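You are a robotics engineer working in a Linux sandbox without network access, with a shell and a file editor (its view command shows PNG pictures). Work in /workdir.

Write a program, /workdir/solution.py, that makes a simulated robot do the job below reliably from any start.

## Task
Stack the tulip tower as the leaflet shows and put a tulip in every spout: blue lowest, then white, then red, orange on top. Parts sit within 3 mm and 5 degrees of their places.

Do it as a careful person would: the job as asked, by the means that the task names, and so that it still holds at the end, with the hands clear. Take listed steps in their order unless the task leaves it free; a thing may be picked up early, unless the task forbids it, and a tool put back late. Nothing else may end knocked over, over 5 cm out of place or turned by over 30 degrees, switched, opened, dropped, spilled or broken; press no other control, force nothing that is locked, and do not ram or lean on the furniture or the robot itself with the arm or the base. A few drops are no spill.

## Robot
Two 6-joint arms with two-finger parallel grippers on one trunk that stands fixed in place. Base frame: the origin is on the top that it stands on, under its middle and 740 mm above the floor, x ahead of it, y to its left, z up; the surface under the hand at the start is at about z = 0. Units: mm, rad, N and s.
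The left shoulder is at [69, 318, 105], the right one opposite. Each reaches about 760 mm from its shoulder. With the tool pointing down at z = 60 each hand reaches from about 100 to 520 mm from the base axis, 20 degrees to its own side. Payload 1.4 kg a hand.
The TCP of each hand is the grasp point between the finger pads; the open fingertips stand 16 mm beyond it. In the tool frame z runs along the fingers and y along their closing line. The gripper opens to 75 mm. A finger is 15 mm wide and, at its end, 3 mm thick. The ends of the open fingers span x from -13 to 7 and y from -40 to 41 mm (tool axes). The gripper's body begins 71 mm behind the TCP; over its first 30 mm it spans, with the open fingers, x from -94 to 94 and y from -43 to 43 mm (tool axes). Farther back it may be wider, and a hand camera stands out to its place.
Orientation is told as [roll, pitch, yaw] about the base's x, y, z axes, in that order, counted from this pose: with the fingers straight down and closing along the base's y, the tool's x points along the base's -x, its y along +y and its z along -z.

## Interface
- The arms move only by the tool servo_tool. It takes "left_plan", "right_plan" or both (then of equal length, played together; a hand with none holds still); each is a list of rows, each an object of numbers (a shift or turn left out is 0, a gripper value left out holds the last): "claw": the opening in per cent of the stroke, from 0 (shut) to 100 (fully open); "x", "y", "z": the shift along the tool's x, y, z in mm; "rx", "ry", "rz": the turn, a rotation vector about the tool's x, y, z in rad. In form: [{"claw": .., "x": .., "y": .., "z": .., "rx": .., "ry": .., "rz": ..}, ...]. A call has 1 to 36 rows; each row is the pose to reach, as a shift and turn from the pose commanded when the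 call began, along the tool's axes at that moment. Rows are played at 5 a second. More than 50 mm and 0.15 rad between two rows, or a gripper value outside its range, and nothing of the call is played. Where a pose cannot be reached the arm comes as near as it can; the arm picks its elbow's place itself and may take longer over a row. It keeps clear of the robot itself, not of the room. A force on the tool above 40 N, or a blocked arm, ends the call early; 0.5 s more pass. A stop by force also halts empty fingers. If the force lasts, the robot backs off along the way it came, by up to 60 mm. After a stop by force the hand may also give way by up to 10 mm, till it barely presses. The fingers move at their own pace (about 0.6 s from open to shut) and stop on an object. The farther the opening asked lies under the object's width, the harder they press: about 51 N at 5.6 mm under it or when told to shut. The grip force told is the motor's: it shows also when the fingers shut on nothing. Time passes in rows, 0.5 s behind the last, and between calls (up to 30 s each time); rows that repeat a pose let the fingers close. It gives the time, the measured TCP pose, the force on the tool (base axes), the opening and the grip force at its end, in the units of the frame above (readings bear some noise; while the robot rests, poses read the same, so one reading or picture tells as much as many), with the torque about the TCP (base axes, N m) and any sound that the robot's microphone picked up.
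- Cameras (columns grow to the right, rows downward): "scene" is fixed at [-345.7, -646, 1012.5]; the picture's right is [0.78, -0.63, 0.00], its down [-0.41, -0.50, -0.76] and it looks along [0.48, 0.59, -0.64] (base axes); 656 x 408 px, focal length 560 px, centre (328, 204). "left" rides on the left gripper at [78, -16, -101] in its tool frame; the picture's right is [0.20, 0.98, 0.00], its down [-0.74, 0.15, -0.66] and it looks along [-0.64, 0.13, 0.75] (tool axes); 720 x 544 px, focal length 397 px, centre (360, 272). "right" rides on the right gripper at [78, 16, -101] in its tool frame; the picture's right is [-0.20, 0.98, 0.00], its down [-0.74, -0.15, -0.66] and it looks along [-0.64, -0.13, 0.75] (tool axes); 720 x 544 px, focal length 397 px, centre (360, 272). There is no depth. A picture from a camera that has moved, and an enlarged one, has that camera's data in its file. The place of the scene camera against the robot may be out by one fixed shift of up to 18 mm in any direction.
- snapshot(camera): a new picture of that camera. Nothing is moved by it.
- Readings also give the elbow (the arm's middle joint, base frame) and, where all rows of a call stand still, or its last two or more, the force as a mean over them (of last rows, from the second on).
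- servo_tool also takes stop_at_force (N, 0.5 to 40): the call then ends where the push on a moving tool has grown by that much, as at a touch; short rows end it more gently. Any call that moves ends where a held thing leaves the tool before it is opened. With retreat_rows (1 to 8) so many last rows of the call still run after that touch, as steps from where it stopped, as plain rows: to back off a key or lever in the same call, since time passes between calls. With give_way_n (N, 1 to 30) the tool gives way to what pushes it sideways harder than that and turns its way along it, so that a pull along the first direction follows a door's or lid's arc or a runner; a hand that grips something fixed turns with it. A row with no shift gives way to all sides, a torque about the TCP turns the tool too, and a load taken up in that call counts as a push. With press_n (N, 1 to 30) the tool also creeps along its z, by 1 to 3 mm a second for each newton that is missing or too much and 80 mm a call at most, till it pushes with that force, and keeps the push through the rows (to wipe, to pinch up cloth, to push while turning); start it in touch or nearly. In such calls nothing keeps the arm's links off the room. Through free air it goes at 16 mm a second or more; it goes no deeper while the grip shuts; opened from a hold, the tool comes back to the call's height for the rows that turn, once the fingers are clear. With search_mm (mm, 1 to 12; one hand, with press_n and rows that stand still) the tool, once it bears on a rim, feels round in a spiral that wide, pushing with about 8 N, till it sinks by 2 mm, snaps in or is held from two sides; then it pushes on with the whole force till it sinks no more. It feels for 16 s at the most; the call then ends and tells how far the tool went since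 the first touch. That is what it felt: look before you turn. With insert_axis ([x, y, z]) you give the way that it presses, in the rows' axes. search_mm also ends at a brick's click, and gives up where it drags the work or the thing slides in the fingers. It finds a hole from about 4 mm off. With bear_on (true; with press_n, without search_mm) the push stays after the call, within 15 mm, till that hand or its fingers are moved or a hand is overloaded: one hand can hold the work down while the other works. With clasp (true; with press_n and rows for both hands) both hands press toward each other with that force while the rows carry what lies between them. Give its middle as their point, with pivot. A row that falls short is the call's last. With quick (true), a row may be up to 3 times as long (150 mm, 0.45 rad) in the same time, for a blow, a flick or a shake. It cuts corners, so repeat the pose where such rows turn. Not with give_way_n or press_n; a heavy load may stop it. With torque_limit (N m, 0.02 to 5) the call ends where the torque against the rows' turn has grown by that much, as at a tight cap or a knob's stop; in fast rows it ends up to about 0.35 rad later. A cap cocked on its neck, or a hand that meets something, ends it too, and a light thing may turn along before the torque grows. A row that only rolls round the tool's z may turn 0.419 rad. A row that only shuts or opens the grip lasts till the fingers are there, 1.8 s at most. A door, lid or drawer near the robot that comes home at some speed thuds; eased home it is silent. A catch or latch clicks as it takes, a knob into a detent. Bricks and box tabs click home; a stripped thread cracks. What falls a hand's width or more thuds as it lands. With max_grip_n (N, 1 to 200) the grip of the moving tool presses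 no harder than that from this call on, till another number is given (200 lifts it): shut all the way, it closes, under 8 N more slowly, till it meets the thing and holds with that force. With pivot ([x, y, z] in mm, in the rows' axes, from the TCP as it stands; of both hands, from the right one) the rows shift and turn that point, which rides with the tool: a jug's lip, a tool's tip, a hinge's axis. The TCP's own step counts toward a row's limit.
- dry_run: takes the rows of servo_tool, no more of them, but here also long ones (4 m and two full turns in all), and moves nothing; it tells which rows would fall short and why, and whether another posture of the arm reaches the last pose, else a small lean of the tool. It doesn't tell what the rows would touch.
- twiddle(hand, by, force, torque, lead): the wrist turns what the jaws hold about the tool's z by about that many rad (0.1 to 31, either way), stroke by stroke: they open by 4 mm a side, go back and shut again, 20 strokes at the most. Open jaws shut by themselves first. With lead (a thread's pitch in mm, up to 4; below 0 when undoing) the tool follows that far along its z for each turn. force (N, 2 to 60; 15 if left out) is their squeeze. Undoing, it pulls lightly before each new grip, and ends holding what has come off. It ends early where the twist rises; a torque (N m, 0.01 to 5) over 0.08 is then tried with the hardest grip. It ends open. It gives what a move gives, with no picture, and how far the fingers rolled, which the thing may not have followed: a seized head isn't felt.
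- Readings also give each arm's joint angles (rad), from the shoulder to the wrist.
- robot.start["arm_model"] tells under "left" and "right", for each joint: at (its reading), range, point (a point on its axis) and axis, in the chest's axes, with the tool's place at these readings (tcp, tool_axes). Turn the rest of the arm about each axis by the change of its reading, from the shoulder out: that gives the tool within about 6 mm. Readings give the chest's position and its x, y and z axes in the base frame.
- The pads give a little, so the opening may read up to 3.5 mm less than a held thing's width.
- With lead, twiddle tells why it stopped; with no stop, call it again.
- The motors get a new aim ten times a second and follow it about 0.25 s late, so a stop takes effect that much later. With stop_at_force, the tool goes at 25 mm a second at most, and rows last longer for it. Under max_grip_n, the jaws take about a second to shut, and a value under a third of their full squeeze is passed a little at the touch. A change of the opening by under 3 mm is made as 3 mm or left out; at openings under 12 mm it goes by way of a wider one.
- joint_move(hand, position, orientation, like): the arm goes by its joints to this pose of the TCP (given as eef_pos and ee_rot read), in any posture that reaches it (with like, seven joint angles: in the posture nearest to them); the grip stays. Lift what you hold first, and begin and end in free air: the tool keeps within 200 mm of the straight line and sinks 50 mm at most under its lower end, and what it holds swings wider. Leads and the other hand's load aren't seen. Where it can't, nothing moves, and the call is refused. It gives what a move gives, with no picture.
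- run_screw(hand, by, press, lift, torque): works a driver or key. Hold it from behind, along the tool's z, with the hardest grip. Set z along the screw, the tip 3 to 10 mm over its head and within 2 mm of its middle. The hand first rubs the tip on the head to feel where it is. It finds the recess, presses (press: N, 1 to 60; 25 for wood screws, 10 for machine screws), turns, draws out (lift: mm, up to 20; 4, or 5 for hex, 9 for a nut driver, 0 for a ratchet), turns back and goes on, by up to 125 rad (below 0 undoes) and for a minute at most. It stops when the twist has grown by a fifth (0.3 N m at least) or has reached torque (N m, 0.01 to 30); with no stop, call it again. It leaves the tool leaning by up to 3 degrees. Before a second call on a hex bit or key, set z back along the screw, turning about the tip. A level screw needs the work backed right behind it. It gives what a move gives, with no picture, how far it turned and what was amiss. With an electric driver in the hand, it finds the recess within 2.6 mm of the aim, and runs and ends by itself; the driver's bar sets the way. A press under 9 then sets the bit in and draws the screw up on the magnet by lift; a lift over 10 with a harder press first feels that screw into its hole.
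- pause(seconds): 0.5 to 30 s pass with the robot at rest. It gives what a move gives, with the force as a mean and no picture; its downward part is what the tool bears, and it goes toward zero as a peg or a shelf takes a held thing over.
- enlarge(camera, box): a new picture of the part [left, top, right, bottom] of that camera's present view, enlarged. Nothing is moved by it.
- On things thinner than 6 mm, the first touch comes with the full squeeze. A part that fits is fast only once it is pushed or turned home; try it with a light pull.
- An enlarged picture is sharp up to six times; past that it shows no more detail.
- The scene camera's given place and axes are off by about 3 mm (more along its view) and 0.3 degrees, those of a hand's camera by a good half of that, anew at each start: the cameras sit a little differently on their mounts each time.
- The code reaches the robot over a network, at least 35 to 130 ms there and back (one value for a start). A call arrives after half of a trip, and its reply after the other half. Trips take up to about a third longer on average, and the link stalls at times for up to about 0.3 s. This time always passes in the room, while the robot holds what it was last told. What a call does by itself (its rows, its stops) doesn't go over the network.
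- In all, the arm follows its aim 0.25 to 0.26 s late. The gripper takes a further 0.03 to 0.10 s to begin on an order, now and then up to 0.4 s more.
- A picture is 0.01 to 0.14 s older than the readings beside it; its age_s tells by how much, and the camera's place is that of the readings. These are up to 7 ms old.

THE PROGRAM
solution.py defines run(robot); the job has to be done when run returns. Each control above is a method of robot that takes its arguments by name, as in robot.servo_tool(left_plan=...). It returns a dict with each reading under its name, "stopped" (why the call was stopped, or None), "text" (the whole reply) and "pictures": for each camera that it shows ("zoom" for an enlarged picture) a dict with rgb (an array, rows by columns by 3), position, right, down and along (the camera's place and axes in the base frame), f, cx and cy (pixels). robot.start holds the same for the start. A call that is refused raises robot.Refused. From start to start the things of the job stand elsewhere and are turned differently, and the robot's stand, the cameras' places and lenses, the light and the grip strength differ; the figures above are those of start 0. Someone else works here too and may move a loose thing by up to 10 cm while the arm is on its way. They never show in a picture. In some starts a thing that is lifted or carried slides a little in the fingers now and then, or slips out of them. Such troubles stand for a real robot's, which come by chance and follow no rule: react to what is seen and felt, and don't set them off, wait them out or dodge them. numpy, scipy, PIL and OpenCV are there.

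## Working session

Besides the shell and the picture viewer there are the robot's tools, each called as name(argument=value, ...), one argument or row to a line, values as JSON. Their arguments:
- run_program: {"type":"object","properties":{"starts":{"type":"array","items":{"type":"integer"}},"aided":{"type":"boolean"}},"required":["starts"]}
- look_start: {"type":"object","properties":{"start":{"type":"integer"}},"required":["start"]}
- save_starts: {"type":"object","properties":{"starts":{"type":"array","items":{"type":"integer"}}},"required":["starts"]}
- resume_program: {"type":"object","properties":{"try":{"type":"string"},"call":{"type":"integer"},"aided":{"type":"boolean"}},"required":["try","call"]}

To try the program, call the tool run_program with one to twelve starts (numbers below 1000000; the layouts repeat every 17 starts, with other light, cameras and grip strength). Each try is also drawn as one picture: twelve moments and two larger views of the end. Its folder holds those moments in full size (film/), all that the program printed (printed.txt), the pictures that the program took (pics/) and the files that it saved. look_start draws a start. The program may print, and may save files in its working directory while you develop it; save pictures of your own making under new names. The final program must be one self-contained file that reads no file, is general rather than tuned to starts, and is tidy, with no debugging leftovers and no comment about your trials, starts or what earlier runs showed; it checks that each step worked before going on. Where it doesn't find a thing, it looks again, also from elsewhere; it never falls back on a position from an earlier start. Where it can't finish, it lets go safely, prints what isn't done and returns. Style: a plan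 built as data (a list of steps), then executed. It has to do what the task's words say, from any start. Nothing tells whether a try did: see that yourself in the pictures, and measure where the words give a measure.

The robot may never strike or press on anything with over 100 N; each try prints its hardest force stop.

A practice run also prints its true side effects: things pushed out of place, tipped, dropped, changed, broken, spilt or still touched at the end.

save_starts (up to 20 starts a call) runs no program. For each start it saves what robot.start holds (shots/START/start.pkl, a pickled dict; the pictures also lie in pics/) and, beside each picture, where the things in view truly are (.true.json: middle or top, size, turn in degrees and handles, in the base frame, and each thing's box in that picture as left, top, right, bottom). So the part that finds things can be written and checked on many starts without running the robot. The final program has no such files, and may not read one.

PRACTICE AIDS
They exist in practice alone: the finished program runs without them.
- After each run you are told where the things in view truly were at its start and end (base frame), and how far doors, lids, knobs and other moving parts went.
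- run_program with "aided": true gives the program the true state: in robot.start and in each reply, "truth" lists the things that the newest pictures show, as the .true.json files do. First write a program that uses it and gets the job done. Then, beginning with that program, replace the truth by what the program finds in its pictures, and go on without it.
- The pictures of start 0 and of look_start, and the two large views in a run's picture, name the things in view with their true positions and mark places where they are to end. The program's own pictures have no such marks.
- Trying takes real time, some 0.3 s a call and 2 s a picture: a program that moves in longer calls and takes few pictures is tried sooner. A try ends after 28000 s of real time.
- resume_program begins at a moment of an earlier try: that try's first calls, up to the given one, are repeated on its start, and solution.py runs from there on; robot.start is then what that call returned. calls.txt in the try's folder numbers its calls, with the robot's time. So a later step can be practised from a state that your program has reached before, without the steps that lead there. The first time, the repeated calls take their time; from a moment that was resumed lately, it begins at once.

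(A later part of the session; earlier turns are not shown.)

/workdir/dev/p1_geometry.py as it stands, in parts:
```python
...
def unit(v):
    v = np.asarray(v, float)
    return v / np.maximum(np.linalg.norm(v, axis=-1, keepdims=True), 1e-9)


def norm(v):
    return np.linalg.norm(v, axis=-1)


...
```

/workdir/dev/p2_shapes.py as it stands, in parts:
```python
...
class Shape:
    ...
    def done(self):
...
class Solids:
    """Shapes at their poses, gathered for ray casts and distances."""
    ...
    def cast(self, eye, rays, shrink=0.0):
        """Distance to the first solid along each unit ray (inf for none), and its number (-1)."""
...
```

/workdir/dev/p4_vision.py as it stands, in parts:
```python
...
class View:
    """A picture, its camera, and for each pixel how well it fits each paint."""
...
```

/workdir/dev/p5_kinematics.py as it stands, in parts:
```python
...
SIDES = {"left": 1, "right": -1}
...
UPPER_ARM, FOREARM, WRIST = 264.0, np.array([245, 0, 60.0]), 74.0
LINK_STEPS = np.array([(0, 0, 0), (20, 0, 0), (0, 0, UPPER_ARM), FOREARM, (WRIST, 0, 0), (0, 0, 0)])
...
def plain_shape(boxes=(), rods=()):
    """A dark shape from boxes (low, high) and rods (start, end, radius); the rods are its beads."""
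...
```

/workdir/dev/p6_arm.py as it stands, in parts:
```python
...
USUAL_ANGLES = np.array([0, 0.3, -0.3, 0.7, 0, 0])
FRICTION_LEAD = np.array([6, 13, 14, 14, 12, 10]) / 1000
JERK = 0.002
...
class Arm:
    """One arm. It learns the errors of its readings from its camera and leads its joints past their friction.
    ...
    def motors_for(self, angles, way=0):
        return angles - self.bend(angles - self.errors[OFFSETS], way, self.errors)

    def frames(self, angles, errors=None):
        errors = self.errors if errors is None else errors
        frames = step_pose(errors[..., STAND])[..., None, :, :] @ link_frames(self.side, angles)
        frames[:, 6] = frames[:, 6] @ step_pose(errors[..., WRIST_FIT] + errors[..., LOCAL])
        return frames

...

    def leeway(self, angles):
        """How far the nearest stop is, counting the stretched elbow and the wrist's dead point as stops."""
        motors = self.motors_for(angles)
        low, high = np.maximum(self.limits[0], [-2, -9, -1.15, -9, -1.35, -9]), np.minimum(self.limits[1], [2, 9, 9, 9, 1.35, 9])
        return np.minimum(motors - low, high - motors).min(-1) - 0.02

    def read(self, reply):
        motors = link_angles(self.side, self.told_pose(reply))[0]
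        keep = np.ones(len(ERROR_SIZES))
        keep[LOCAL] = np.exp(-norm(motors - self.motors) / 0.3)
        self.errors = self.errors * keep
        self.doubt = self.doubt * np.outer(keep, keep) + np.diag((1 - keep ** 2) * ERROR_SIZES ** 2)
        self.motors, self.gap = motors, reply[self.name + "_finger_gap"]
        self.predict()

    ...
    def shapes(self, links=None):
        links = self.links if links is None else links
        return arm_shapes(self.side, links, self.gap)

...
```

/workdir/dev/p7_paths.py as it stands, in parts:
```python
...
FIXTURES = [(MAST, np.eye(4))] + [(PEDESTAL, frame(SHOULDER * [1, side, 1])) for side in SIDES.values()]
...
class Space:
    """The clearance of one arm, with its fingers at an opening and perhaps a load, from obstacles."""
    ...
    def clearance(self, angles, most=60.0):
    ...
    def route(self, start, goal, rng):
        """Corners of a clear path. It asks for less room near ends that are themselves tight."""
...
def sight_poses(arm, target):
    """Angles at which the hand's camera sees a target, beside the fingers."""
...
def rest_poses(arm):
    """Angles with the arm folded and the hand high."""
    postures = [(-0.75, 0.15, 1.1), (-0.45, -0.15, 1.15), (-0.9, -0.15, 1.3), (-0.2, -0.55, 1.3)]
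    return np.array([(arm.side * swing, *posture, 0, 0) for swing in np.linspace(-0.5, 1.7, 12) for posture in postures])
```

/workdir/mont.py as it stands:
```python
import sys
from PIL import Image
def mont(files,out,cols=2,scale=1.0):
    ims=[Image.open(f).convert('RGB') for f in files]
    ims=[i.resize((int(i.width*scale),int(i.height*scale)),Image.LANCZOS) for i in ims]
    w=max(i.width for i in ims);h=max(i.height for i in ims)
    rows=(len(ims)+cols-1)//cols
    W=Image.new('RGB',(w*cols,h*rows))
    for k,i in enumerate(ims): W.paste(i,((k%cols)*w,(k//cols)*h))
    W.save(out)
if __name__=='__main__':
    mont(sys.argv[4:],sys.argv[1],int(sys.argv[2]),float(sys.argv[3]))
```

run_program(
  starts=[0,1,2,3,38,22,6,7,8,9,27,28],
)

```text
start 0: the program ran to its end; ended at 68 s after 33 calls; force stops 0; side effects: none; picture: runs/015_start0/film.png
truly, at the start (base frame, mm): large tower tier middle [140.0, 34.0, 29.0], turned -172.0 degrees; medium tower tier middle [432.0, 218.0, 29.0], turned -9.0 degrees; small tower tier middle [513.0, 347.0, 29.0], turned -11.0 degrees; tower spire middle [331.0, 260.0, 35.0], turned 34.0 degrees; blue wooden tulip middle [198.0, 406.0, 66.0], turned -60.0 degrees; blue wooden tulip middle [273.0, -85.0, 66.0], turned -77.0 degrees; blue wooden tulip middle [301.0, 412.0, 66.0], turned -60.0 degrees; blue wooden tulip middle [238.0, -140.0, 66.0], turned -77.0 degrees; white wooden tulip middle [261.0, 389.0, 66.0], turned -60.0 degrees; white wooden tulip middle [183.0, -105.0, 66.0], turned -77.0 degrees; white wooden tulip middle [318.0, 475.0, 66.0], turned -60.0 degrees; white wooden tulip middle [328.0, -119.0, 66.0], turned -77.0 degrees; red wooden tulip middle [278.0, 452.0, 66.0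], turned -60.0 degrees; red wooden tulip middle [189.0, -151.0, 66.0], turned -77.0 degrees; red wooden tulip middle [341.0, 435.0, 66.0], turned -60.0 degrees; red wooden tulip middle [228.0, -95.0, 66.0], turned -77.0 degrees
truly, at the end (base frame, mm): large tower tier middle [140.0, 34.0, 29.0], turned -172.0 degrees; medium tower tier middle [432.0, 218.0, 29.0], turned -9.0 degrees; small tower tier middle [513.0, 347.0, 29.0], turned -11.0 degrees; tower spire middle [331.0, 260.0, 35.0], turned 34.0 degrees; blue wooden tulip middle [198.0, 406.0, 66.0], turned -60.0 degrees; blue wooden tulip middle [301.0, 412.0, 66.0], turned -60.0 degrees; white wooden tulip middle [261.0, 389.0, 66.0], turned -60.0 degrees; white wooden tulip middle [183.0, -105.0, 66.0], turned -77.0 degrees; white wooden tulip middle [318.0, 475.0, 66.0], turned -60.0 degrees; white wooden tulip middle [328.0, -119.0, 66.0], turned -77.0 degrees; red wooden tulip middle [278.0, 452.0, 66.0], turned -60.0 degrees; red wooden tulip middle [341.0, 435.0, 66.0], turned -60.0 degrees; yellow wooden tulip middle [238.0, 429.0, 66.0], turned -60.0 degrees; beech tulip holder middle [253.0, -113.0, 16.0], turned -77.0 degrees; beech tulip holder middle [268.0, 419.0, 16.0], turned -60.0 degrees; tulip tower plinth middle [290.0, 150.0, 30.0], turned -90.0 degrees
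14

start 1: the program crashed; ended at 23 s after 18 calls; force stops 0; side effects: none; picture: runs/015_start1/film.png
truly, at the start (base frame, mm): large tower tier middle [121.0, -124.0, 29.0], turned -125.0 degrees; medium tower tier middle [445.0, 128.0, 29.0], turned -6.0 degrees; small tower tier middle [199.0, 64.0, 29.0], turned -160.0 degrees; tower spire middle [474.0, -99.0, 35.0], turned 150.0 degrees; blue wooden tulip middle [325.0, 295.0, 66.0], turned -61.0 degrees; blue wooden tulip middle [264.0, -393.0, 66.0], turned -118.0 degrees; blue wooden tulip middle [428.0, 300.0, 66.0], turned -61.0 degrees; blue wooden tulip middle [202.0, -413.0, 66.0], turned -118.0 degrees; white wooden tulip middle [387.0, 278.0, 66.0], turned -61.0 degrees; white wooden tulip middle [182.0, -351.0, 66.0], turned -118.0 degrees; white wooden tulip middle [445.0, 363.0, 66.0], turned -61.0 degrees; white wooden tulip middle [283.0, -455.0, 66.0], turned -118.0 degrees; red wooden tulip middle [405.0, 340.0, 66.0], turned -61.0 degrees; red wooden tulip middle [157.0, -389.0, 66.0], turned -118.0 degrees; red wooden tulip middle [468.0, 323.0, 66.0], turned -61.0 degrees; red wooden tulip middle [223.0, -372.0, 66.0], turned -118.0 degrees
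truly, at the end (base frame, mm): large tower tier middle [121.0, -124.0, 29.0], turned -125.0 degrees; medium tower tier middle [445.0, 128.0, 29.0], turned -6.0 degrees; small tower tier middle [199.0, 64.0, 29.0], turned -160.0 degrees; tower spire middle [474.0, -99.0, 35.0], turned 150.0 degrees; blue wooden tulip middle [325.0, 295.0, 66.0], turned -61.0 degrees; blue wooden tulip middle [264.0, -393.0, 66.0], turned -118.0 degrees; blue wooden tulip middle [428.0, 300.0, 66.0], turned -61.0 degrees; blue wooden tulip middle [202.0, -413.0, 66.0], turned -118.0 degrees; white wooden tulip middle [387.0, 278.0, 66.0], turned -61.0 degrees; white wooden tulip middle [182.0, -351.0, 66.0], turned -118.0 degrees; white wooden tulip middle [445.0, 363.0, 66.0], turned -61.0 degrees; white wooden tulip middle [283.0, -455.0, 66.0], turned -118.0 degrees; red wooden tulip middle [405.0, 340.0, 66.0], turned -61.0 degrees; red wooden tulip middle [157.0, -389.0, 66.0], turned -118.0 degrees; red wooden tulip middle [468.0, 323.0, 66.0], turned -61.0 degrees; red wooden tulip middle [223.0, -372.0, 66.0], turned -118.0 degrees
Traceback (most recent call last):
  File "solution.py", line 1024, in run
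    go(a,S[k]);log.append((a.name,robot.snapshot(camera=a.name)['pictures'][a.name],bl(),a.motors,a.way))
    ~~^^^^^^^^
  File "solution.py", line 999, in go
    sp=Space(a,FOG+FIXTURES+other(a).shapes(),75);a.drive(sp.pace(sp.route(a.angles,q,rng)))
                                                                  ~~~~~~~~^^^^^^^^^^^^^^^^
  File "solution.py", line 953, in route
    raise Trouble(f"no clear way for the {self.arm.name} arm")
<run_path>.Trouble: no clear way for the left arm

start 2: the program crashed; ended at 49 s after 27 calls; force stops 0; side effects: none; picture: runs/015_start2/film.png
truly, at the start (base frame, mm): large tower tier middle [151.0, 444.0, 29.0], turned -150.0 degrees; medium tower tier middle [435.0, 570.0, 29.0], turned 47.0 degrees; small tower tier middle [438.0, 201.0, 29.0], turned -93.0 degrees; tower spire middle [383.0, -60.0, 35.0], turned -61.0 degrees; blue wooden tulip middle [183.0, 621.0, 66.0], turned -93.0 degrees; blue wooden tulip middle [263.0, 13.0, 66.0], turned -84.0 degrees; blue wooden tulip middle [273.0, 571.0, 66.0], turned -93.0 degrees; blue wooden tulip middle [222.0, -37.0, 66.0], turned -84.0 degrees; white wooden tulip middle [227.0, 573.0, 66.0], turned -93.0 degrees; white wooden tulip middle [171.0, 3.0, 66.0], turned -84.0 degrees; white wooden tulip middle [321.0, 615.0, 66.0], turned -93.0 degrees; white wooden tulip middle [313.0, -28.0, 66.0], turned -84.0 degrees; red wooden tulip middle [275.0, 617.0, 66.0], turned -93.0 degrees; red wooden tulip middle [171.0, -43.0, 66.0], turned -84.0 degrees; red wooden tulip middle [319.0, 569.0, 66.0], turned -93.0 degrees; red wooden tulip middle [217.0, 8.0, 66.0], turned -84.0 degrees
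truly, at the end (base frame, mm): large tower tier middle [151.0, 444.0, 29.0], turned -150.0 degrees; medium tower tier middle [435.0, 570.0, 29.0], turned 47.0 degrees; small tower tier middle [438.0, 201.0, 29.0], turned -93.0 degrees; tower spire middle [383.0, -60.0, 35.0], turned -61.0 degrees; blue wooden tulip middle [183.0, 621.0, 66.0], turned -93.0 degrees; blue wooden tulip middle [263.0, 13.0, 66.0], turned -84.0 degrees; blue wooden tulip middle [273.0, 571.0, 66.0], turned -93.0 degrees; blue wooden tulip middle [222.0, -37.0, 66.0], turned -84.0 degrees; white wooden tulip middle [171.0, 3.0, 66.0], turned -84.0 degrees; white wooden tulip middle [313.0, -28.0, 66.0], turned -84.0 degrees; red wooden tulip middle [171.0, -43.0, 66.0], turned -84.0 degrees; red wooden tulip middle [217.0, 8.0, 66.0], turned -84.0 degrees; orange wooden tulip middle [303.0, 18.0, 66.0], turned -84.0 degrees; tulip tower plinth middle [290.0, 300.0, 30.0], turned -90.0 degrees; yellow wooden tulip middle [267.0, -32.0, 66.0], turned -84.0 degrees
Traceback (most recent call last):
  File "solution.py", line 1024, in run
    go(a,S[k]);log.append((a.name,robot.snapshot(camera=a.name)['pictures'][a.name],bl(),a.motors,a.way))
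    ~~^^^^^^^^
  File "solution.py", line 999, in go
    sp=Space(a,FOG+FIXTURES+other(a).shapes(),75);a.drive(sp.pace(sp.route(a.angles,q,rng)))
                                                                  ~~~~~~~~^^^^^^^^^^^^^^^^
  File "solution.py", line 953, in route
    raise Trouble(f"no clear way for the {self.arm.name} arm")
<run_path>.Trouble: no clear way for the right arm

start 3: the program crashed; ended at 21 s after 18 calls; force stops 0; side effects: none; picture: runs/015_start3/film.png
truly, at the start (base frame, mm): large tower tier middle [140.0, -95.0, 29.0], turned -122.0 degrees; medium tower tier middle [328.0, 232.0, 29.0], turned 179.0 degrees; small tower tier middle [136.0, 143.0, 29.0], turned 65.0 degrees; tower spire middle [502.0, 113.0, 35.0], turned -123.0 degrees; blue wooden tulip middle [280.0, 400.0, 66.0], turned -78.0 degrees; blue wooden tulip middle [368.0, -307.0, 66.0], turned -119.0 degrees; blue wooden tulip middle [379.0, 374.0, 66.0], turned -78.0 degrees; blue wooden tulip middle [305.0, -325.0, 66.0], turned -119.0 degrees; white wooden tulip middle [334.0, 365.0, 66.0], turned -78.0 degrees; white wooden tulip middle [287.0, -263.0, 66.0], turned -119.0 degrees; white wooden tulip middle [415.0, 429.0, 66.0], turned -78.0 degrees; white wooden tulip middle [386.0, -370.0, 66.0], turned -119.0 degrees; red wooden tulip middle [370.0, 420.0, 66.0], turned -78.0 degrees; red wooden tulip middle [261.0, -300.0, 66.0], turned -119.0 degrees; red wooden tulip middle [424.0, 384.0, 66.0], turned -78.0 degrees; red wooden tulip middle [328.0, -285.0, 66.0], turned -119.0 degrees
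truly, at the end (base frame, mm): large tower tier middle [140.0, -95.0, 29.0], turned -122.0 degrees; medium tower tier middle [328.0, 232.0, 29.0], turned 179.0 degrees; small tower tier middle [136.0, 143.0, 29.0], turned 65.0 degrees; tower spire middle [502.0, 113.0, 35.0], turned -123.0 degrees; blue wooden tulip middle [280.0, 400.0, 66.0], turned -78.0 degrees; blue wooden tulip middle [368.0, -307.0, 66.0], turned -119.0 degrees; blue wooden tulip middle [379.0, 374.0, 66.0], turned -78.0 degrees; blue wooden tulip middle [305.0, -325.0, 66.0], turned -119.0 degrees; white wooden tulip middle [334.0, 365.0, 66.0], turned -78.0 degrees; white wooden tulip middle [287.0, -263.0, 66.0], turned -119.0 degrees; white wooden tulip middle [415.0, 429.0, 66.0], turned -78.0 degrees; white wooden tulip middle [386.0, -370.0, 66.0], turned -119.0 degrees; red wooden tulip middle [370.0, 420.0, 66.0], turned -78.0 degrees; red wooden tulip middle [261.0, -300.0, 66.0], turned -119.0 degrees; red wooden tulip middle [424.0, 384.0, 66.0], turned -78.0 degrees; red wooden tulip middle [328.0, -285.0, 66.0], turned -119.0 degrees
Traceback (most recent call last):
  File "solution.py", line 1024, in run
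    go(a,S[k]);log.append((a.name,robot.snapshot(camera=a.name)['pictures'][a.name],bl(),a.motors,a.way))
    ~~^^^^^^^^
  File "solution.py", line 999, in go
    sp=Space(a,FOG+FIXTURES+other(a).shapes(),75);a.drive(sp.pace(sp.route(a.angles,q,rng)))
                                                                  ~~~~~~~~^^^^^^^^^^^^^^^^
  File "solution.py", line 953, in route
    raise Trouble(f"no clear way for the {self.arm.name} arm")
<run_path>.Trouble: no clear way for the left arm

start 38: the program crashed; ended at 22 s after 14 calls; force stops 0; side effects: none; picture: runs/015_start38/film.png
truly, at the start (base frame, mm): large tower tier middle [335.0, 100.0, 29.0], turned 0.0 degrees; medium tower tier middle [479.0, 275.0, 29.0], turned 149.0 degrees; small tower tier middle [222.0, 417.0, 29.0], turned -164.0 degrees; tower spire middle [479.0, 90.0, 35.0], turned -101.0 degrees; blue wooden tulip middle [244.0, 576.0, 66.0], turned -87.0 degrees; blue wooden tulip middle [309.0, -42.0, 66.0], turned -118.0 degrees; blue wooden tulip middle [339.0, 535.0, 66.0], turned -87.0 degrees; blue wooden tulip middle [247.0, -61.0, 66.0], turned -118.0 degrees; white wooden tulip middle [293.0, 532.0, 66.0], turned -87.0 degrees; white wooden tulip middle [227.0, 1.0, 66.0], turned -118.0 degrees; white wooden tulip middle [382.0, 583.0, 66.0], turned -87.0 degrees; white wooden tulip middle [328.0, -104.0, 66.0], turned -118.0 degrees; red wooden tulip middle [336.0, 581.0, 66.0], turned -87.0 degrees; red wooden tulip middle [202.0, -37.0, 66.0], turned -118.0 degrees; red wooden tulip middle [384.0, 537.0, 66.0], turned -87.0 degrees; red wooden tulip middle [268.0, -20.0, 66.0], turned -118.0 degrees
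truly, at the end (base frame, mm): large tower tier middle [335.0, 100.0, 29.0], turned 0.0 degrees; medium tower tier middle [479.0, 275.0, 29.0], turned 149.0 degrees; small tower tier middle [222.0, 417.0, 29.0], turned -164.0 degrees; tower spire middle [479.0, 90.0, 35.0], turned -101.0 degrees; blue wooden tulip middle [244.0, 576.0, 66.0], turned -87.0 degrees; blue wooden tulip middle [309.0, -42.0, 66.0], turned -118.0 degrees; blue wooden tulip middle [339.0, 535.0, 66.0], turned -87.0 degrees; blue wooden tulip middle [247.0, -61.0, 66.0], turned -118.0 degrees; white wooden tulip middle [293.0, 532.0, 66.0], turned -87.0 degrees; white wooden tulip middle [227.0, 1.0, 66.0], turned -118.0 degrees; white wooden tulip middle [382.0, 583.0, 66.0], turned -87.0 degrees; white wooden tulip middle [328.0, -104.0, 66.0], turned -118.0 degrees; red wooden tulip middle [336.0, 581.0, 66.0], turned -87.0 degrees; red wooden tulip middle [202.0, -37.0, 66.0], turned -118.0 degrees; red wooden tulip middle [384.0, 537.0, 66.0], turned -87.0 degrees; red wooden tulip middle [268.0, -20.0, 66.0], turned -118.0 degrees
Traceback (most recent call last):
  File "solution.py", line 1024, in run
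    go(a,S[k]);log.append((a.name,robot.snapshot(camera=a.name)['pictures'][a.name],bl(),a.motors,a.way))
    ~~^^^^^^^^
  File "solution.py", line 999, in go
    sp=Space(a,FOG+FIXTURES+other(a).shapes(),75);a.drive(sp.pace(sp.route(a.angles,q,rng)))
                                                                  ~~~~~~~~^^^^^^^^^^^^^^^^
  File "solution.py", line 953, in route
    raise Trouble(f"no clear way for the {self.arm.name} arm")
<run_path>.Trouble: no clear way for the left arm

start 22: the program crashed; ended at 22 s after 15 calls; force stops 0; side effects: none; picture: runs/015_start22/film.png
truly, at the start (base frame, mm): large tower tier middle [315.0, -26.0, 29.0], turned -138.0 degrees; medium tower tier middle [476.0, 486.0, 29.0], turned -156.0 degrees; small tower tier middle [464.0, 295.0, 29.0], turned -167.0 degrees; tower spire middle [219.0, 138.0, 35.0], turned 41.0 degrees; blue wooden tulip middle [176.0, 444.0, 66.0], turned -75.0 degrees; blue wooden tulip middle [414.0, -163.0, 66.0], turned -80.0 degrees; blue wooden tulip middle [277.0, 424.0, 66.0], turned -75.0 degrees; blue wooden tulip middle [377.0, -216.0, 66.0], turned -80.0 degrees; white wooden tulip middle [232.0, 412.0, 66.0], turned -75.0 degrees; white wooden tulip middle [323.0, -179.0, 66.0], turned -80.0 degrees; white wooden tulip middle [303.0, 479.0, 65.0], turned -75.0 degrees; white wooden tulip middle [467.0, -200.0, 66.0], turned -80.0 degrees; red wooden tulip middle [265.0, 468.0, 66.0], turned -75.0 degrees; red wooden tulip middle [327.0, -225.0, 66.0], turned -80.0 degrees; red wooden tulip middle [321.0, 436.0, 66.0], turned -75.0 degrees; red wooden tulip middle [369.0, -171.0, 66.0], turned -80.0 degrees
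truly, at the end (base frame, mm): large tower tier middle [315.0, -26.0, 29.0], turned -138.0 degrees; medium tower tier middle [476.0, 486.0, 29.0], turned -156.0 degrees; small tower tier middle [464.0, 295.0, 29.0], turned -167.0 degrees; tower spire middle [219.0, 138.0, 35.0], turned 41.0 degrees; blue wooden tulip middle [176.0, 444.0, 66.0], turned -75.0 degrees; blue wooden tulip middle [414.0, -163.0, 66.0], turned -80.0 degrees; blue wooden tulip middle [277.0, 424.0, 66.0], turned -75.0 degrees; blue wooden tulip middle [377.0, -216.0, 66.0], turned -80.0 degrees; white wooden tulip middle [232.0, 412.0, 66.0], turned -75.0 degrees; white wooden tulip middle [323.0, -179.0, 66.0], turned -80.0 degrees; white wooden tulip middle [303.0, 479.0, 65.0], turned -75.0 degrees; white wooden tulip middle [467.0, -200.0, 66.0], turned -80.0 degrees; red wooden tulip middle [265.0, 468.0, 66.0], turned -75.0 degrees; red wooden tulip middle [327.0, -225.0, 66.0], turned -80.0 degrees; red wooden tulip middle [321.0, 436.0, 66.0], turned -75.0 degrees; red wooden tulip middle [369.0, -171.0, 66.0], turned -80.0 degrees
Traceback (most recent call last):
  File "solution.py", line 1024, in run
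    go(a,S[k]);log.append((a.name,robot.snapshot(camera=a.name)['pictures'][a.name],bl(),a.motors,a.way))
    ~~^^^^^^^^
  File "solution.py", line 999, in go
    sp=Space(a,FOG+FIXTURES+other(a).shapes(),75);a.drive(sp.pace(sp.route(a.angles,q,rng)))
                                                                  ~~~~~~~~^^^^^^^^^^^^^^^^
  File "solution.py", line 953, in route
    raise Trouble(f"no clear way for the {self.arm.name} arm")
<run_path>.Trouble: no clear way for the left arm

start 6: the program crashed; ended at 22 s after 20 calls; force stops 0; side effects: none; picture: runs/015_start6/film.png
truly, at the start (base frame, mm): large tower tier middle [172.0, 170.0, 29.0], turned -77.0 degrees; medium tower tier middle [445.0, 408.0, 29.0], turned -77.0 degrees; small tower tier middle [386.0, 622.0, 29.0], turned -52.0 degrees; tower spire middle [219.0, 18.0, 35.0], turned -69.0 degrees; blue wooden tulip middle [161.0, 449.0, 66.0], turned -76.0 degrees; blue wooden tulip middle [426.0, -148.0, 66.0], turned -88.0 degrees; blue wooden tulip middle [262.0, 426.0, 66.0], turned -76.0 degrees; blue wooden tulip middle [382.0, -196.0, 66.0], turned -88.0 degrees; white wooden tulip middle [217.0, 415.0, 66.0], turned -76.0 degrees; white wooden tulip middle [334.0, -152.0, 66.0], turned -88.0 degrees; white wooden tulip middle [295.0, 482.0, 66.0], turned -76.0 degrees; white wooden tulip middle [474.0, -192.0, 66.0], turned -88.0 degrees; red wooden tulip middle [251.0, 471.0, 66.0], turned -76.0 degrees; red wooden tulip middle [331.0, -198.0, 66.0], turned -88.0 degrees; red wooden tulip middle [306.0, 437.0, 66.0], turned -76.0 degrees; red wooden tulip middle [380.0, -150.0, 66.0], turned -88.0 degrees
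truly, at the end (base frame, mm): large tower tier middle [172.0, 170.0, 29.0], turned -77.0 degrees; medium tower tier middle [445.0, 408.0, 29.0], turned -77.0 degrees; small tower tier middle [386.0, 622.0, 29.0], turned -52.0 degrees; tower spire middle [219.0, 18.0, 35.0], turned -69.0 degrees; blue wooden tulip middle [161.0, 449.0, 66.0], turned -76.0 degrees; blue wooden tulip middle [426.0, -148.0, 66.0], turned -88.0 degrees; blue wooden tulip middle [262.0, 426.0, 66.0], turned -76.0 degrees; blue wooden tulip middle [382.0, -196.0, 66.0], turned -88.0 degrees; white wooden tulip middle [217.0, 415.0, 66.0], turned -76.0 degrees; white wooden tulip middle [334.0, -152.0, 66.0], turned -88.0 degrees; white wooden tulip middle [295.0, 482.0, 66.0], turned -76.0 degrees; white wooden tulip middle [474.0, -192.0, 66.0], turned -88.0 degrees; red wooden tulip middle [251.0, 471.0, 66.0], turned -76.0 degrees; red wooden tulip middle [331.0, -198.0, 66.0], turned -88.0 degrees; red wooden tulip middle [306.0, 437.0, 66.0], turned -76.0 degrees; red wooden tulip middle [380.0, -150.0, 66.0], turned -88.0 degrees
Traceback (most recent call last):
  File "solution.py", line 1024, in run
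    go(a,S[k]);log.append((a.name,robot.snapshot(camera=a.name)['pictures'][a.name],bl(),a.motors,a.way))
    ~~^^^^^^^^
  File "solution.py", line 999, in go
    sp=Space(a,FOG+FIXTURES+other(a).shapes(),75);a.drive(sp.pace(sp.route(a.angles,q,rng)))
                                                                  ~~~~~~~~^^^^^^^^^^^^^^^^
  File "solution.py", line 953, in route
    raise Trouble(f"no clear way for the {self.arm.name} arm")
<run_path>.Trouble: no clear way for the left arm

start 7: the program ran to its end; ended at 69 s after 33 calls; force stops 0; side effects: none; picture: runs/015_start7/film.png
truly, at the start (base frame, mm): large tower tier middle [193.0, 143.0, 29.0], turned -20.0 degrees; medium tower tier middle [229.0, 457.0, 29.0], turned 39.0 degrees; small tower tier middle [114.0, 457.0, 31.0], turned -137.0 degrees; tower spire middle [122.0, -141.0, 35.0], turned -133.0 degrees; blue wooden tulip middle [129.0, 626.0, 66.0], turned -97.0 degrees; blue wooden tulip middle [306.0, 10.0, 66.0], turned -91.0 degrees; blue wooden tulip middle [214.0, 569.0, 66.0], turned -97.0 degrees; blue wooden tulip middle [259.0, -35.0, 66.0], turned -91.0 degrees; white wooden tulip middle [169.0, 575.0, 66.0], turned -97.0 degrees; white wooden tulip middle [214.0, 12.0, 66.0], turned -91.0 degrees; white wooden tulip middle [266.0, 609.0, 66.0], turned -97.0 degrees; white wooden tulip middle [351.0, -36.0, 66.0], turned -91.0 degrees; red wooden tulip middle [220.0, 615.0, 66.0], turned -97.0 degrees; red wooden tulip middle [208.0, -34.0, 66.0], turned -91.0 degrees; red wooden tulip middle [260.0, 563.0, 66.0], turned -97.0 degrees; red wooden tulip middle [260.0, 11.0, 66.0], turned -91.0 degrees
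truly, at the end (base frame, mm): large tower tier middle [193.0, 143.0, 29.0], turned -20.0 degrees; medium tower tier middle [229.0, 457.0, 29.0], turned 39.0 degrees; small tower tier middle [114.0, 457.0, 31.0], turned -137.0 degrees; tower spire middle [122.0, -141.0, 35.0], turned -133.0 degrees; blue wooden tulip middle [129.0, 626.0, 66.0], turned -97.0 degrees; blue wooden tulip middle [306.0, 10.0, 66.0], turned -91.0 degrees; blue wooden tulip middle [214.0, 569.0, 66.0], turned -97.0 degrees; blue wooden tulip middle [259.0, -35.0, 66.0], turned -91.0 degrees; white wooden tulip middle [169.0, 575.0, 66.0], turned -97.0 degrees; white wooden tulip middle [214.0, 12.0, 66.0], turned -91.0 degrees; white wooden tulip middle [266.0, 609.0, 66.0], turned -97.0 degrees; white wooden tulip middle [351.0, -36.0, 66.0], turned -91.0 degrees; red wooden tulip middle [220.0, 615.0, 66.0], turned -97.0 degrees; red wooden tulip middle [208.0, -34.0, 66.0], turned -91.0 degrees; red wooden tulip middle [260.0, 563.0, 66.0], turned -97.0 degrees; red wooden tulip middle [260.0, 11.0, 66.0], turned -91.0 degrees
14

start 8: the program crashed; ended at 56 s after 26 calls; force stops 0; side effects: none; picture: runs/015_start8/film.png
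truly, at the start (base frame, mm): large tower tier middle [414.0, 108.0, 29.0], turned 171.0 degrees; medium tower tier middle [441.0, 420.0, 29.0], turned -82.0 degrees; small tower tier middle [198.0, 298.0, 29.0], turned 164.0 degrees; tower spire middle [172.0, 197.0, 35.0], turned -1.0 degrees; blue wooden tulip middle [175.0, 540.0, 66.0], turned -109.0 degrees; blue wooden tulip middle [256.0, 45.0, 66.0], turned -79.0 degrees; blue wooden tulip middle [247.0, 467.0, 66.0], turned -109.0 degrees; blue wooden tulip middle [220.0, -9.0, 66.0], turned -79.0 degrees; white wooden tulip middle [203.0, 482.0, 66.0], turned -109.0 degrees; white wooden tulip middle [165.0, 27.0, 66.0], turned -79.0 degrees; white wooden tulip middle [305.0, 496.0, 66.0], turned -109.0 degrees; white wooden tulip middle [310.0, 9.0, 66.0], turned -79.0 degrees; red wooden tulip middle [262.0, 510.0, 66.0], turned -109.0 degrees; red wooden tulip middle [170.0, -19.0, 66.0], turned -79.0 degrees; red wooden tulip middle [291.0, 452.0, 66.0], turned -109.0 degrees; red wooden tulip middle [211.0, 36.0, 66.0], turned -79.0 degrees
truly, at the end (base frame, mm): large tower tier middle [414.0, 108.0, 29.0], turned 171.0 degrees; medium tower tier middle [441.0, 420.0, 29.0], turned -82.0 degrees; small tower tier middle [198.0, 298.0, 29.0], turned 164.0 degrees; tower spire middle [172.0, 197.0, 35.0], turned -1.0 degrees; blue wooden tulip middle [175.0, 540.0, 66.0], turned -109.0 degrees; blue wooden tulip middle [256.0, 45.0, 66.0], turned -79.0 degrees; blue wooden tulip middle [247.0, 467.0, 66.0], turned -109.0 degrees; blue wooden tulip middle [220.0, -9.0, 66.0], turned -79.0 degrees; white wooden tulip middle [203.0, 482.0, 66.0], turned -109.0 degrees; white wooden tulip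 middle [165.0, 27.0, 66.0], turned -79.0 degrees; white wooden tulip middle [305.0, 496.0, 66.0], turned -109.0 degrees; white wooden tulip middle [310.0, 9.0, 66.0], turned -79.0 degrees; red wooden tulip middle [262.0, 510.0, 66.0], turned -109.0 degrees; red wooden tulip middle [170.0, -19.0, 66.0], turned -79.0 degrees; red wooden tulip middle [291.0, 452.0, 66.0], turned -109.0 degrees; red wooden tulip middle [211.0, 36.0, 66.0], turned -79.0 degrees
Traceback (most recent call last):
  File "solution.py", line 1024, in run
    go(a,S[k]);log.append((a.name,robot.snapshot(camera=a.name)['pictures'][a.name],bl(),a.motors,a.way))
    ~~^^^^^^^^
  File "solution.py", line 999, in go
    sp=Space(a,FOG+FIXTURES+other(a).shapes(),75);a.drive(sp.pace(sp.route(a.angles,q,rng)))
                                                                  ~~~~~~~~^^^^^^^^^^^^^^^^
  File "solution.py", line 953, in route
    raise Trouble(f"no clear way for the {self.arm.name} arm")
<run_path>.Trouble: no clear way for the right arm

start 9: the program crashed; ended at 25 s after 17 calls; force stops 0; side effects: none; picture: runs/015_start9/film.png
truly, at the start (base frame, mm): large tower tier middle [270.0, -49.0, 29.0], turned -36.0 degrees; medium tower tier middle [544.0, 420.0, 29.0], turned -116.0 degrees; small tower tier middle [371.0, 337.0, 29.0], turned -107.0 degrees; tower spire middle [161.0, 216.0, 35.0], turned -96.0 degrees; blue wooden tulip middle [241.0, 486.0, 66.0], turned -57.0 degrees; blue wooden tulip middle [385.0, -169.0, 66.0], turned -95.0 degrees; blue wooden tulip middle [341.0, 492.0, 65.0], turned -39.0 degrees; blue wooden tulip middle [335.0, -211.0, 66.0], turned -95.0 degrees; white wooden tulip middle [305.0, 473.0, 66.0], turned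 -57.0 degrees; white wooden tulip middle [293.0, -161.0, 66.0], turned -95.0 degrees; white wooden tulip middle [357.0, 561.0, 66.0], turned -57.0 degrees; white wooden tulip middle [427.0, -219.0, 66.0], turned -95.0 degrees; red wooden tulip middle [318.0, 536.0, 66.0], turned -57.0 degrees; red wooden tulip middle [284.0, -207.0, 66.0], turned -95.0 degrees; red wooden tulip middle [382.0, 523.0, 66.0], turned -57.0 degrees; red wooden tulip middle [339.0, -165.0, 66.0], turned -95.0 degrees
truly, at the end (base frame, mm): large tower tier middle [270.0, -49.0, 29.0], turned -36.0 degrees; medium tower tier middle [544.0, 420.0, 29.0], turned -116.0 degrees; small tower tier middle [371.0, 337.0, 29.0], turned -107.0 degrees; tower spire middle [161.0, 216.0, 35.0], turned -96.0 degrees; blue wooden tulip middle [241.0, 486.0, 66.0], turned -57.0 degrees; blue wooden tulip middle [385.0, -169.0, 66.0], turned -95.0 degrees; blue wooden tulip middle [341.0, 492.0, 65.0], turned -39.0 degrees; blue wooden tulip middle [335.0, -211.0, 66.0], turned -95.0 degrees; white wooden tulip middle [305.0, 473.0, 66.0], turned -57.0 degrees; white wooden tulip middle [293.0, -161.0, 66.0], turned -95.0 degrees; white wooden tulip middle [357.0, 561.0, 66.0], turned -57.0 degrees; white wooden tulip middle [427.0, -219.0, 66.0], turned -95.0 degrees; red wooden tulip middle [318.0, 536.0, 66.0], turned -57.0 degrees; red wooden tulip middle [284.0, -207.0, 66.0], turned -95.0 degrees; red wooden tulip middle [382.0, 523.0, 66.0], turned -57.0 degrees; red wooden tulip middle [339.0, -165.0, 66.0], turned -95.0 degrees
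Traceback (most recent call last):
  File "solution.py", line 1024, in run
    go(a,S[k]);log.append((a.name,robot.snapshot(camera=a.name)['pictures'][a.name],bl(),a.motors,a.way))
    ~~^^^^^^^^
  File "solution.py", line 999, in go
    sp=Space(a,FOG+FIXTURES+other(a).shapes(),75);a.drive(sp.pace(sp.route(a.angles,q,rng)))
                                                                  ~~~~~~~~^^^^^^^^^^^^^^^^
  File "solution.py", line 953, in route
    raise Trouble(f"no clear way for the {self.arm.name} arm")
<run_path>.Trouble: no clear way for the left arm

start 27: the program crashed; ended at 45 s after 23 calls; force stops 0; side effects: none; picture: runs/015_start27/film.png
truly, at the start (base frame, mm): large tower tier middle [267.0, -217.0, 29.0], turned -83.0 degrees; medium tower tier middle [449.0, 87.0, 29.0], turned -66.0 degrees; small tower tier middle [170.0, 71.0, 29.0], turned -4.0 degrees; tower spire middle [369.0, -200.0, 35.0], turned -29.0 degrees; blue wooden tulip middle [371.0, 284.0, 66.0], turned -60.0 degrees; blue wooden tulip middle [412.0, -383.0, 66.0], turned -82.0 degrees; blue wooden tulip middle [473.0, 290.0, 66.0], turned -60.0 degrees; blue wooden tulip middle [373.0, -434.0, 66.0], turned -82.0 degrees; white wooden tulip middle [434.0, 267.0, 66.0], turned -60.0 degrees; white wooden tulip middle [321.0, -395.0, 66.0], turned -82.0 degrees; white wooden tulip middle [490.0, 353.0, 66.0], turned -60.0 degrees; white wooden tulip middle [464.0, -421.0, 66.0], turned -82.0 degrees; red wooden tulip middle [452.0, 325.0, 65.0], turned -78.0 degrees; red wooden tulip middle [322.0, -441.0, 66.0], turned -82.0 degrees; red wooden tulip middle [513.0, 313.0, 66.0], turned -60.0 degrees; red wooden tulip middle [366.0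, -385.0, 65.0], turned -66.0 degrees
truly, at the end (base frame, mm): large tower tier middle [267.0, -217.0, 29.0], turned -83.0 degrees; medium tower tier middle [449.0, 87.0, 29.0], turned -66.0 degrees; small tower tier middle [170.0, 71.0, 29.0], turned -4.0 degrees; tower spire middle [369.0, -200.0, 35.0], turned -29.0 degrees; blue wooden tulip middle [371.0, 284.0, 66.0], turned -60.0 degrees; blue wooden tulip middle [412.0, -383.0, 66.0], turned -82.0 degrees; blue wooden tulip middle [473.0, 290.0, 66.0], turned -60.0 degrees; blue wooden tulip middle [373.0, -434.0, 66.0], turned -82.0 degrees; white wooden tulip middle [434.0, 267.0, 66.0], turned -60.0 degrees; white wooden tulip middle [321.0, -395.0, 66.0], turned -82.0 degrees; white wooden tulip middle [490.0, 353.0, 66.0], turned -60.0 degrees; white wooden tulip middle [464.0, -421.0, 66.0], turned -82.0 degrees; red wooden tulip middle [452.0, 325.0, 65.0], turned -78.0 degrees; red wooden tulip middle [322.0, -441.0, 66.0], turned -82.0 degrees; red wooden tulip middle [513.0, 313.0, 66.0], turned -60.0 degrees; red wooden tulip middle [366.0, -385.0, 65.0], turned -66.0 degrees
Traceback (most recent call last):
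  File "solution.py", line 1024, in run
    go(a,S[k]);log.append((a.name,robot.snapshot(camera=a.name)['pictures'][a.name],bl(),a.motors,a.way))
    ~~^^^^^^^^
  File "solution.py", line 999, in go
    sp=Space(a,FOG+FIXTURES+other(a).shapes(),75);a.drive(sp.pace(sp.route(a.angles,q,rng)))
                                                                  ~~~~~~~~^^^^^^^^^^^^^^^^
  File "solution.py", line 953, in route
    raise Trouble(f"no clear way for the {self.arm.name} arm")
<run_path>.Trouble: no clear way for the right arm

start 28: the program crashed; ended at 22 s after 18 calls; force stops 0; side effects: none; picture: runs/015_start28/film.png
truly, at the start (base frame, mm): large tower tier middle [183.0, -41.0, 29.0], turned -93.0 degrees; medium tower tier middle [339.0, 197.0, 29.0], turned 2.0 degrees; small tower tier middle [163.0, 119.0, 29.0], turned -69.0 degrees; tower spire middle [457.0, -58.0, 35.0], turned 78.0 degrees; blue wooden tulip middle [323.0, 407.0, 66.0], turned -85.0 degrees; blue wooden tulip middle [457.0, -225.0, 66.0], turned -121.0 degrees; blue wooden tulip middle [419.0, 369.0, 66.0], turned -85.0 degrees; blue wooden tulip middle [389.0, -238.0, 66.0], turned -122.0 degrees; white wooden tulip middle [373.0, 365.0, 66.0], turned -85.0 degrees; white wooden tulip middle [378.0, -178.0, 66.0], turned -121.0 degrees; white wooden tulip middle [461.0, 419.0, 66.0], turned -85.0 degrees; white wooden tulip middle [473.0, -288.0, 66.0], turned -121.0 degrees; red wooden tulip middle [415.0, 415.0, 66.0], turned -85.0 degrees; red wooden tulip middle [350.0, -215.0, 66.0], turned -121.0 degrees; red wooden tulip middle [418.0, -202.0, 66.0], turned -121.0 degrees; orange wooden tulip middle [492.0, -246.0, 66.0], turned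 -121.0 degrees
truly, at the end (base frame, mm): large tower tier middle [183.0, -41.0, 29.0], turned -93.0 degrees; medium tower tier middle [339.0, 197.0, 29.0], turned 2.0 degrees; small tower tier middle [163.0, 119.0, 29.0], turned -69.0 degrees; tower spire middle [457.0, -58.0, 35.0], turned 78.0 degrees; blue wooden tulip middle [323.0, 407.0, 66.0], turned -85.0 degrees; blue wooden tulip middle [457.0, -225.0, 66.0], turned -121.0 degrees; blue wooden tulip middle [419.0, 369.0, 66.0], turned -85.0 degrees; blue wooden tulip middle [389.0, -238.0, 66.0], turned -122.0 degrees; white wooden tulip middle [373.0, 365.0, 66.0], turned -85.0 degrees; white wooden tulip middle [378.0, -178.0, 66.0], turned -121.0 degrees; white wooden tulip middle [461.0, 419.0, 66.0], turned -85.0 degrees; white wooden tulip middle [473.0, -288.0, 66.0], turned -121.0 degrees; red wooden tulip middle [415.0, 415.0, 66.0], turned -85.0 degrees; red wooden tulip middle [350.0, -215.0, 66.0], turned -121.0 degrees; red wooden tulip middle [465.0, 373.0, 66.0], turned -85.0 degrees; red wooden tulip middle [418.0, -202.0, 66.0], turned -121.0 degrees
Traceback (most recent call last):
  File "solution.py", line 1024, in run
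    go(a,S[k]);log.append((a.name,robot.snapshot(camera=a.name)['pictures'][a.name],bl(),a.motors,a.way))
    ~~^^^^^^^^
  File "solution.py", line 999, in go
    sp=Space(a,FOG+FIXTURES+other(a).shapes(),75);a.drive(sp.pace(sp.route(a.angles,q,rng)))
                                                                  ~~~~~~~~^^^^^^^^^^^^^^^^
  File "solution.py", line 953, in route
    raise Trouble(f"no clear way for the {self.arm.name} arm")
<run_path>.Trouble: no clear way for the left arm
```

```bash
cd /workdir/dev; cat > t1.py <<'E'
from dv import *
class R: pass
r=R();r.start=pickle.load(open('../shots/1/start.pkl','rb'))
arms={n:Arm(r,n) for n in SIDES}
FOG=[(plain_shape([((110,-700,0),(740,800,135)),((510,-700,0),(740,800,290))]).done(),np.eye(4))]
sv=View(r.start['pictures']['scene']);spots=np.array([(x,y,40.) for x in range(90,580,35) for y in range(-520,660,35)])
best={}
for a in arms.values():
    Q=rest_poses(a);rays=unit(spots-sv.eye)
    hid=[np.isfinite(Solids(a.shapes(f)).cast(sv.eye,rays)[0]).sum() for f in a.frames(Q)]
    best[a]=Q[np.argmin(hid)];print(best[a],min(hid),max(hid))
a=arms['left'];b=arms['right'];sp=Space(a,FOG+FIXTURES+b.shapes(b.frames(best[b])[0]),75)
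tg=np.array([330,130,30.]);S=sight_poses(a,tg);c=sp.clearance(S);S=S[c>20]
eye=(a.frames(S)[:,6]@a.camera.local)[:,:3,3];k=(norm(eye-tg)+600*(1+unit(tg-eye)[:,2])).argmin()
print(S[k],c[c>20][k],a.frames(S[k])[0,6,:3,3],a.leeway(S[k]))
print(sp.clearance(np.linspace(best[a],S[k],20)))
print(sp.route(best[a],S[k],np.random.default_rng(0)))
E
export OMP_NUM_THREADS=1 OPENBLAS_NUM_THREADS=1; python t1.py 2>&1 | tail
```

```text
[-0.5  -0.9  -0.15  1.3   0.    0.  ] 44 122
[ 0.5  -0.9  -0.15  1.3   0.    0.  ] 0 27
[-0.71 -0.17  0.12  1.4   0.15  1.76] 54.18931995738636 [311.71 171.5  212.01] 0.11095138849266496
[60.   60.   60.   60.   60.   60.   60.   60.   60.   60.   60.   60.   60.   60.   60.   60.   60.   60.   60.   54.19]
[[-0.5  -0.9  -0.15  1.3   0.    0.  ]
 [-0.71 -0.17  0.12  1.4   0.15  1.76]]
```

```bash
cd /workdir/dev; python - <<'E'
s=open('p6_arm.py').read()
a=s.index('    def leeway(');b=s.index('    def read(')
s=s[:a]+'''    def leeway(self, angles):
        """How far the nearest stop is; the arm's dead points count as stops."""
        motors = self.motors_for(angles)
        low, high = np.maximum(self.limits[0], SAFE_ANGLES[0]), np.minimum(self.limits[1], SAFE_ANGLES[1])
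        pitch = np.cumsum(motors[..., 1:4], -1)
        out = (LINK_STEPS[1, 0] + UPPER_ARM * np.sin(pitch[..., 0]) + FOREARM[0] * np.cos(pitch[..., 1])
               + FOREARM[2] * np.sin(pitch[..., 1]) + WRIST * np.cos(pitch[..., 2]))
        return np.minimum(np.minimum(motors - low, high - motors).min(-1) - 0.02, (out - 55) / 200)

'''+s[b:]
s=s.replace("FRICTION_LEAD = ","SAFE_ANGLES = np.array([(-2, -2, -1.15, -2, -1.35, -3), (2, 2, 2, 2, 1.35, 3)])\nFRICTION_LEAD = ",1)
open('p6_arm.py','w').write(s)
E
cat > t2.py <<'E'
from dv import *
class R: pass
r=R();r.start=pickle.load(open('../shots/1/start.pkl','rb'))
a=Arm(r,'left');print(a.limits)
for p in [(-0.75, 0.15, 1.1), (-0.45, -0.15, 1.15), (-0.9, -0.15, 1.3), (-0.2, -0.55, 1.3),(-.5,.05,1.2),(-.75,.4,.8),(-.3,-.25,1.3),(-.5,.1,.6)]:
    q=np.array([0,*p,0,0]);f=a.frames(q)[0];print(p,a.leeway(q),f[4,:3,3],f[6,:3,3],np.degrees(np.arccos(-f[6,2,2])))
E
export OMP_NUM_THREADS=1 OPENBLAS_NUM_THREADS=1; python t2.py
```

```text
[[-3.02 -1.54 -1.54 -1.54 -1.54 -2.06]
 [ 2.58  2.06  1.48  1.54  1.54  2.06]]
(-0.75, 0.15, 1.1) 0.09158577091448222 [133.32 300.   450.55] [258.16 300.   332.2 ] 61.35211024345885
(-0.45, -0.15, 1.15) 0.36589000000000005 [196.58 300.   491.9 ] [315.36 300.   367.46] 58.487321267804745
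(-0.9, -0.15, 1.3) -0.5011963586861792 [ 14.76 300.   493.17] [165.01 300.   409.39] 75.67605512172943
(-0.2, -0.55, 1.3) 0.21588999999999994 [229.   300.   535.96] [347.78 300.   411.53] 58.487321267804745
(-0.5, 0.05, 1.2) 0.31589 [202.09 300.   446.83] [293.78 300.   301.28] 47.02816536518827
(-0.75, 0.4, 0.8) 0.3062644956410932 [176.25 300.   406.35] [306.86 300.   294.4 ] 64.21689921911297
(-0.3, -0.25, 1.3) 0.21588999999999994 [233.63 300.   485.98] [325.32 300.   340.43] 47.02816536518827
(-0.5, 0.1, 0.6) 0.5662571378046505 [228.25 300.   472.65] [382.5  300.   396.49] 78.54084409738356
```

```bash
cd /workdir; sed -i 's/postures = \[.*/postures = [(-0.75, 0.15, 1.1), (-0.45, -0.15, 1.15), (-0.5, 0.05, 1.2), (-0.75, 0.4, 0.8)]/' dev/p7_paths.py; for d in runs/015_*; do echo $d $(ls $d/pics/*zoom.png | wc -l); done; python mont.py /tmp/a.png 3 0.75 $(for d in runs/015_*; do ls $d/pics/*scene.png | tail -1; done)
```

```text
runs/015_start0 7
runs/015_start1 7
runs/015_start2 8
runs/015_start22 4
runs/015_start27 5
runs/015_start28 7
runs/015_start3 7
runs/015_start38 3
runs/015_start6 9
runs/015_start7 7
runs/015_start8 6
runs/015_start9 6
```

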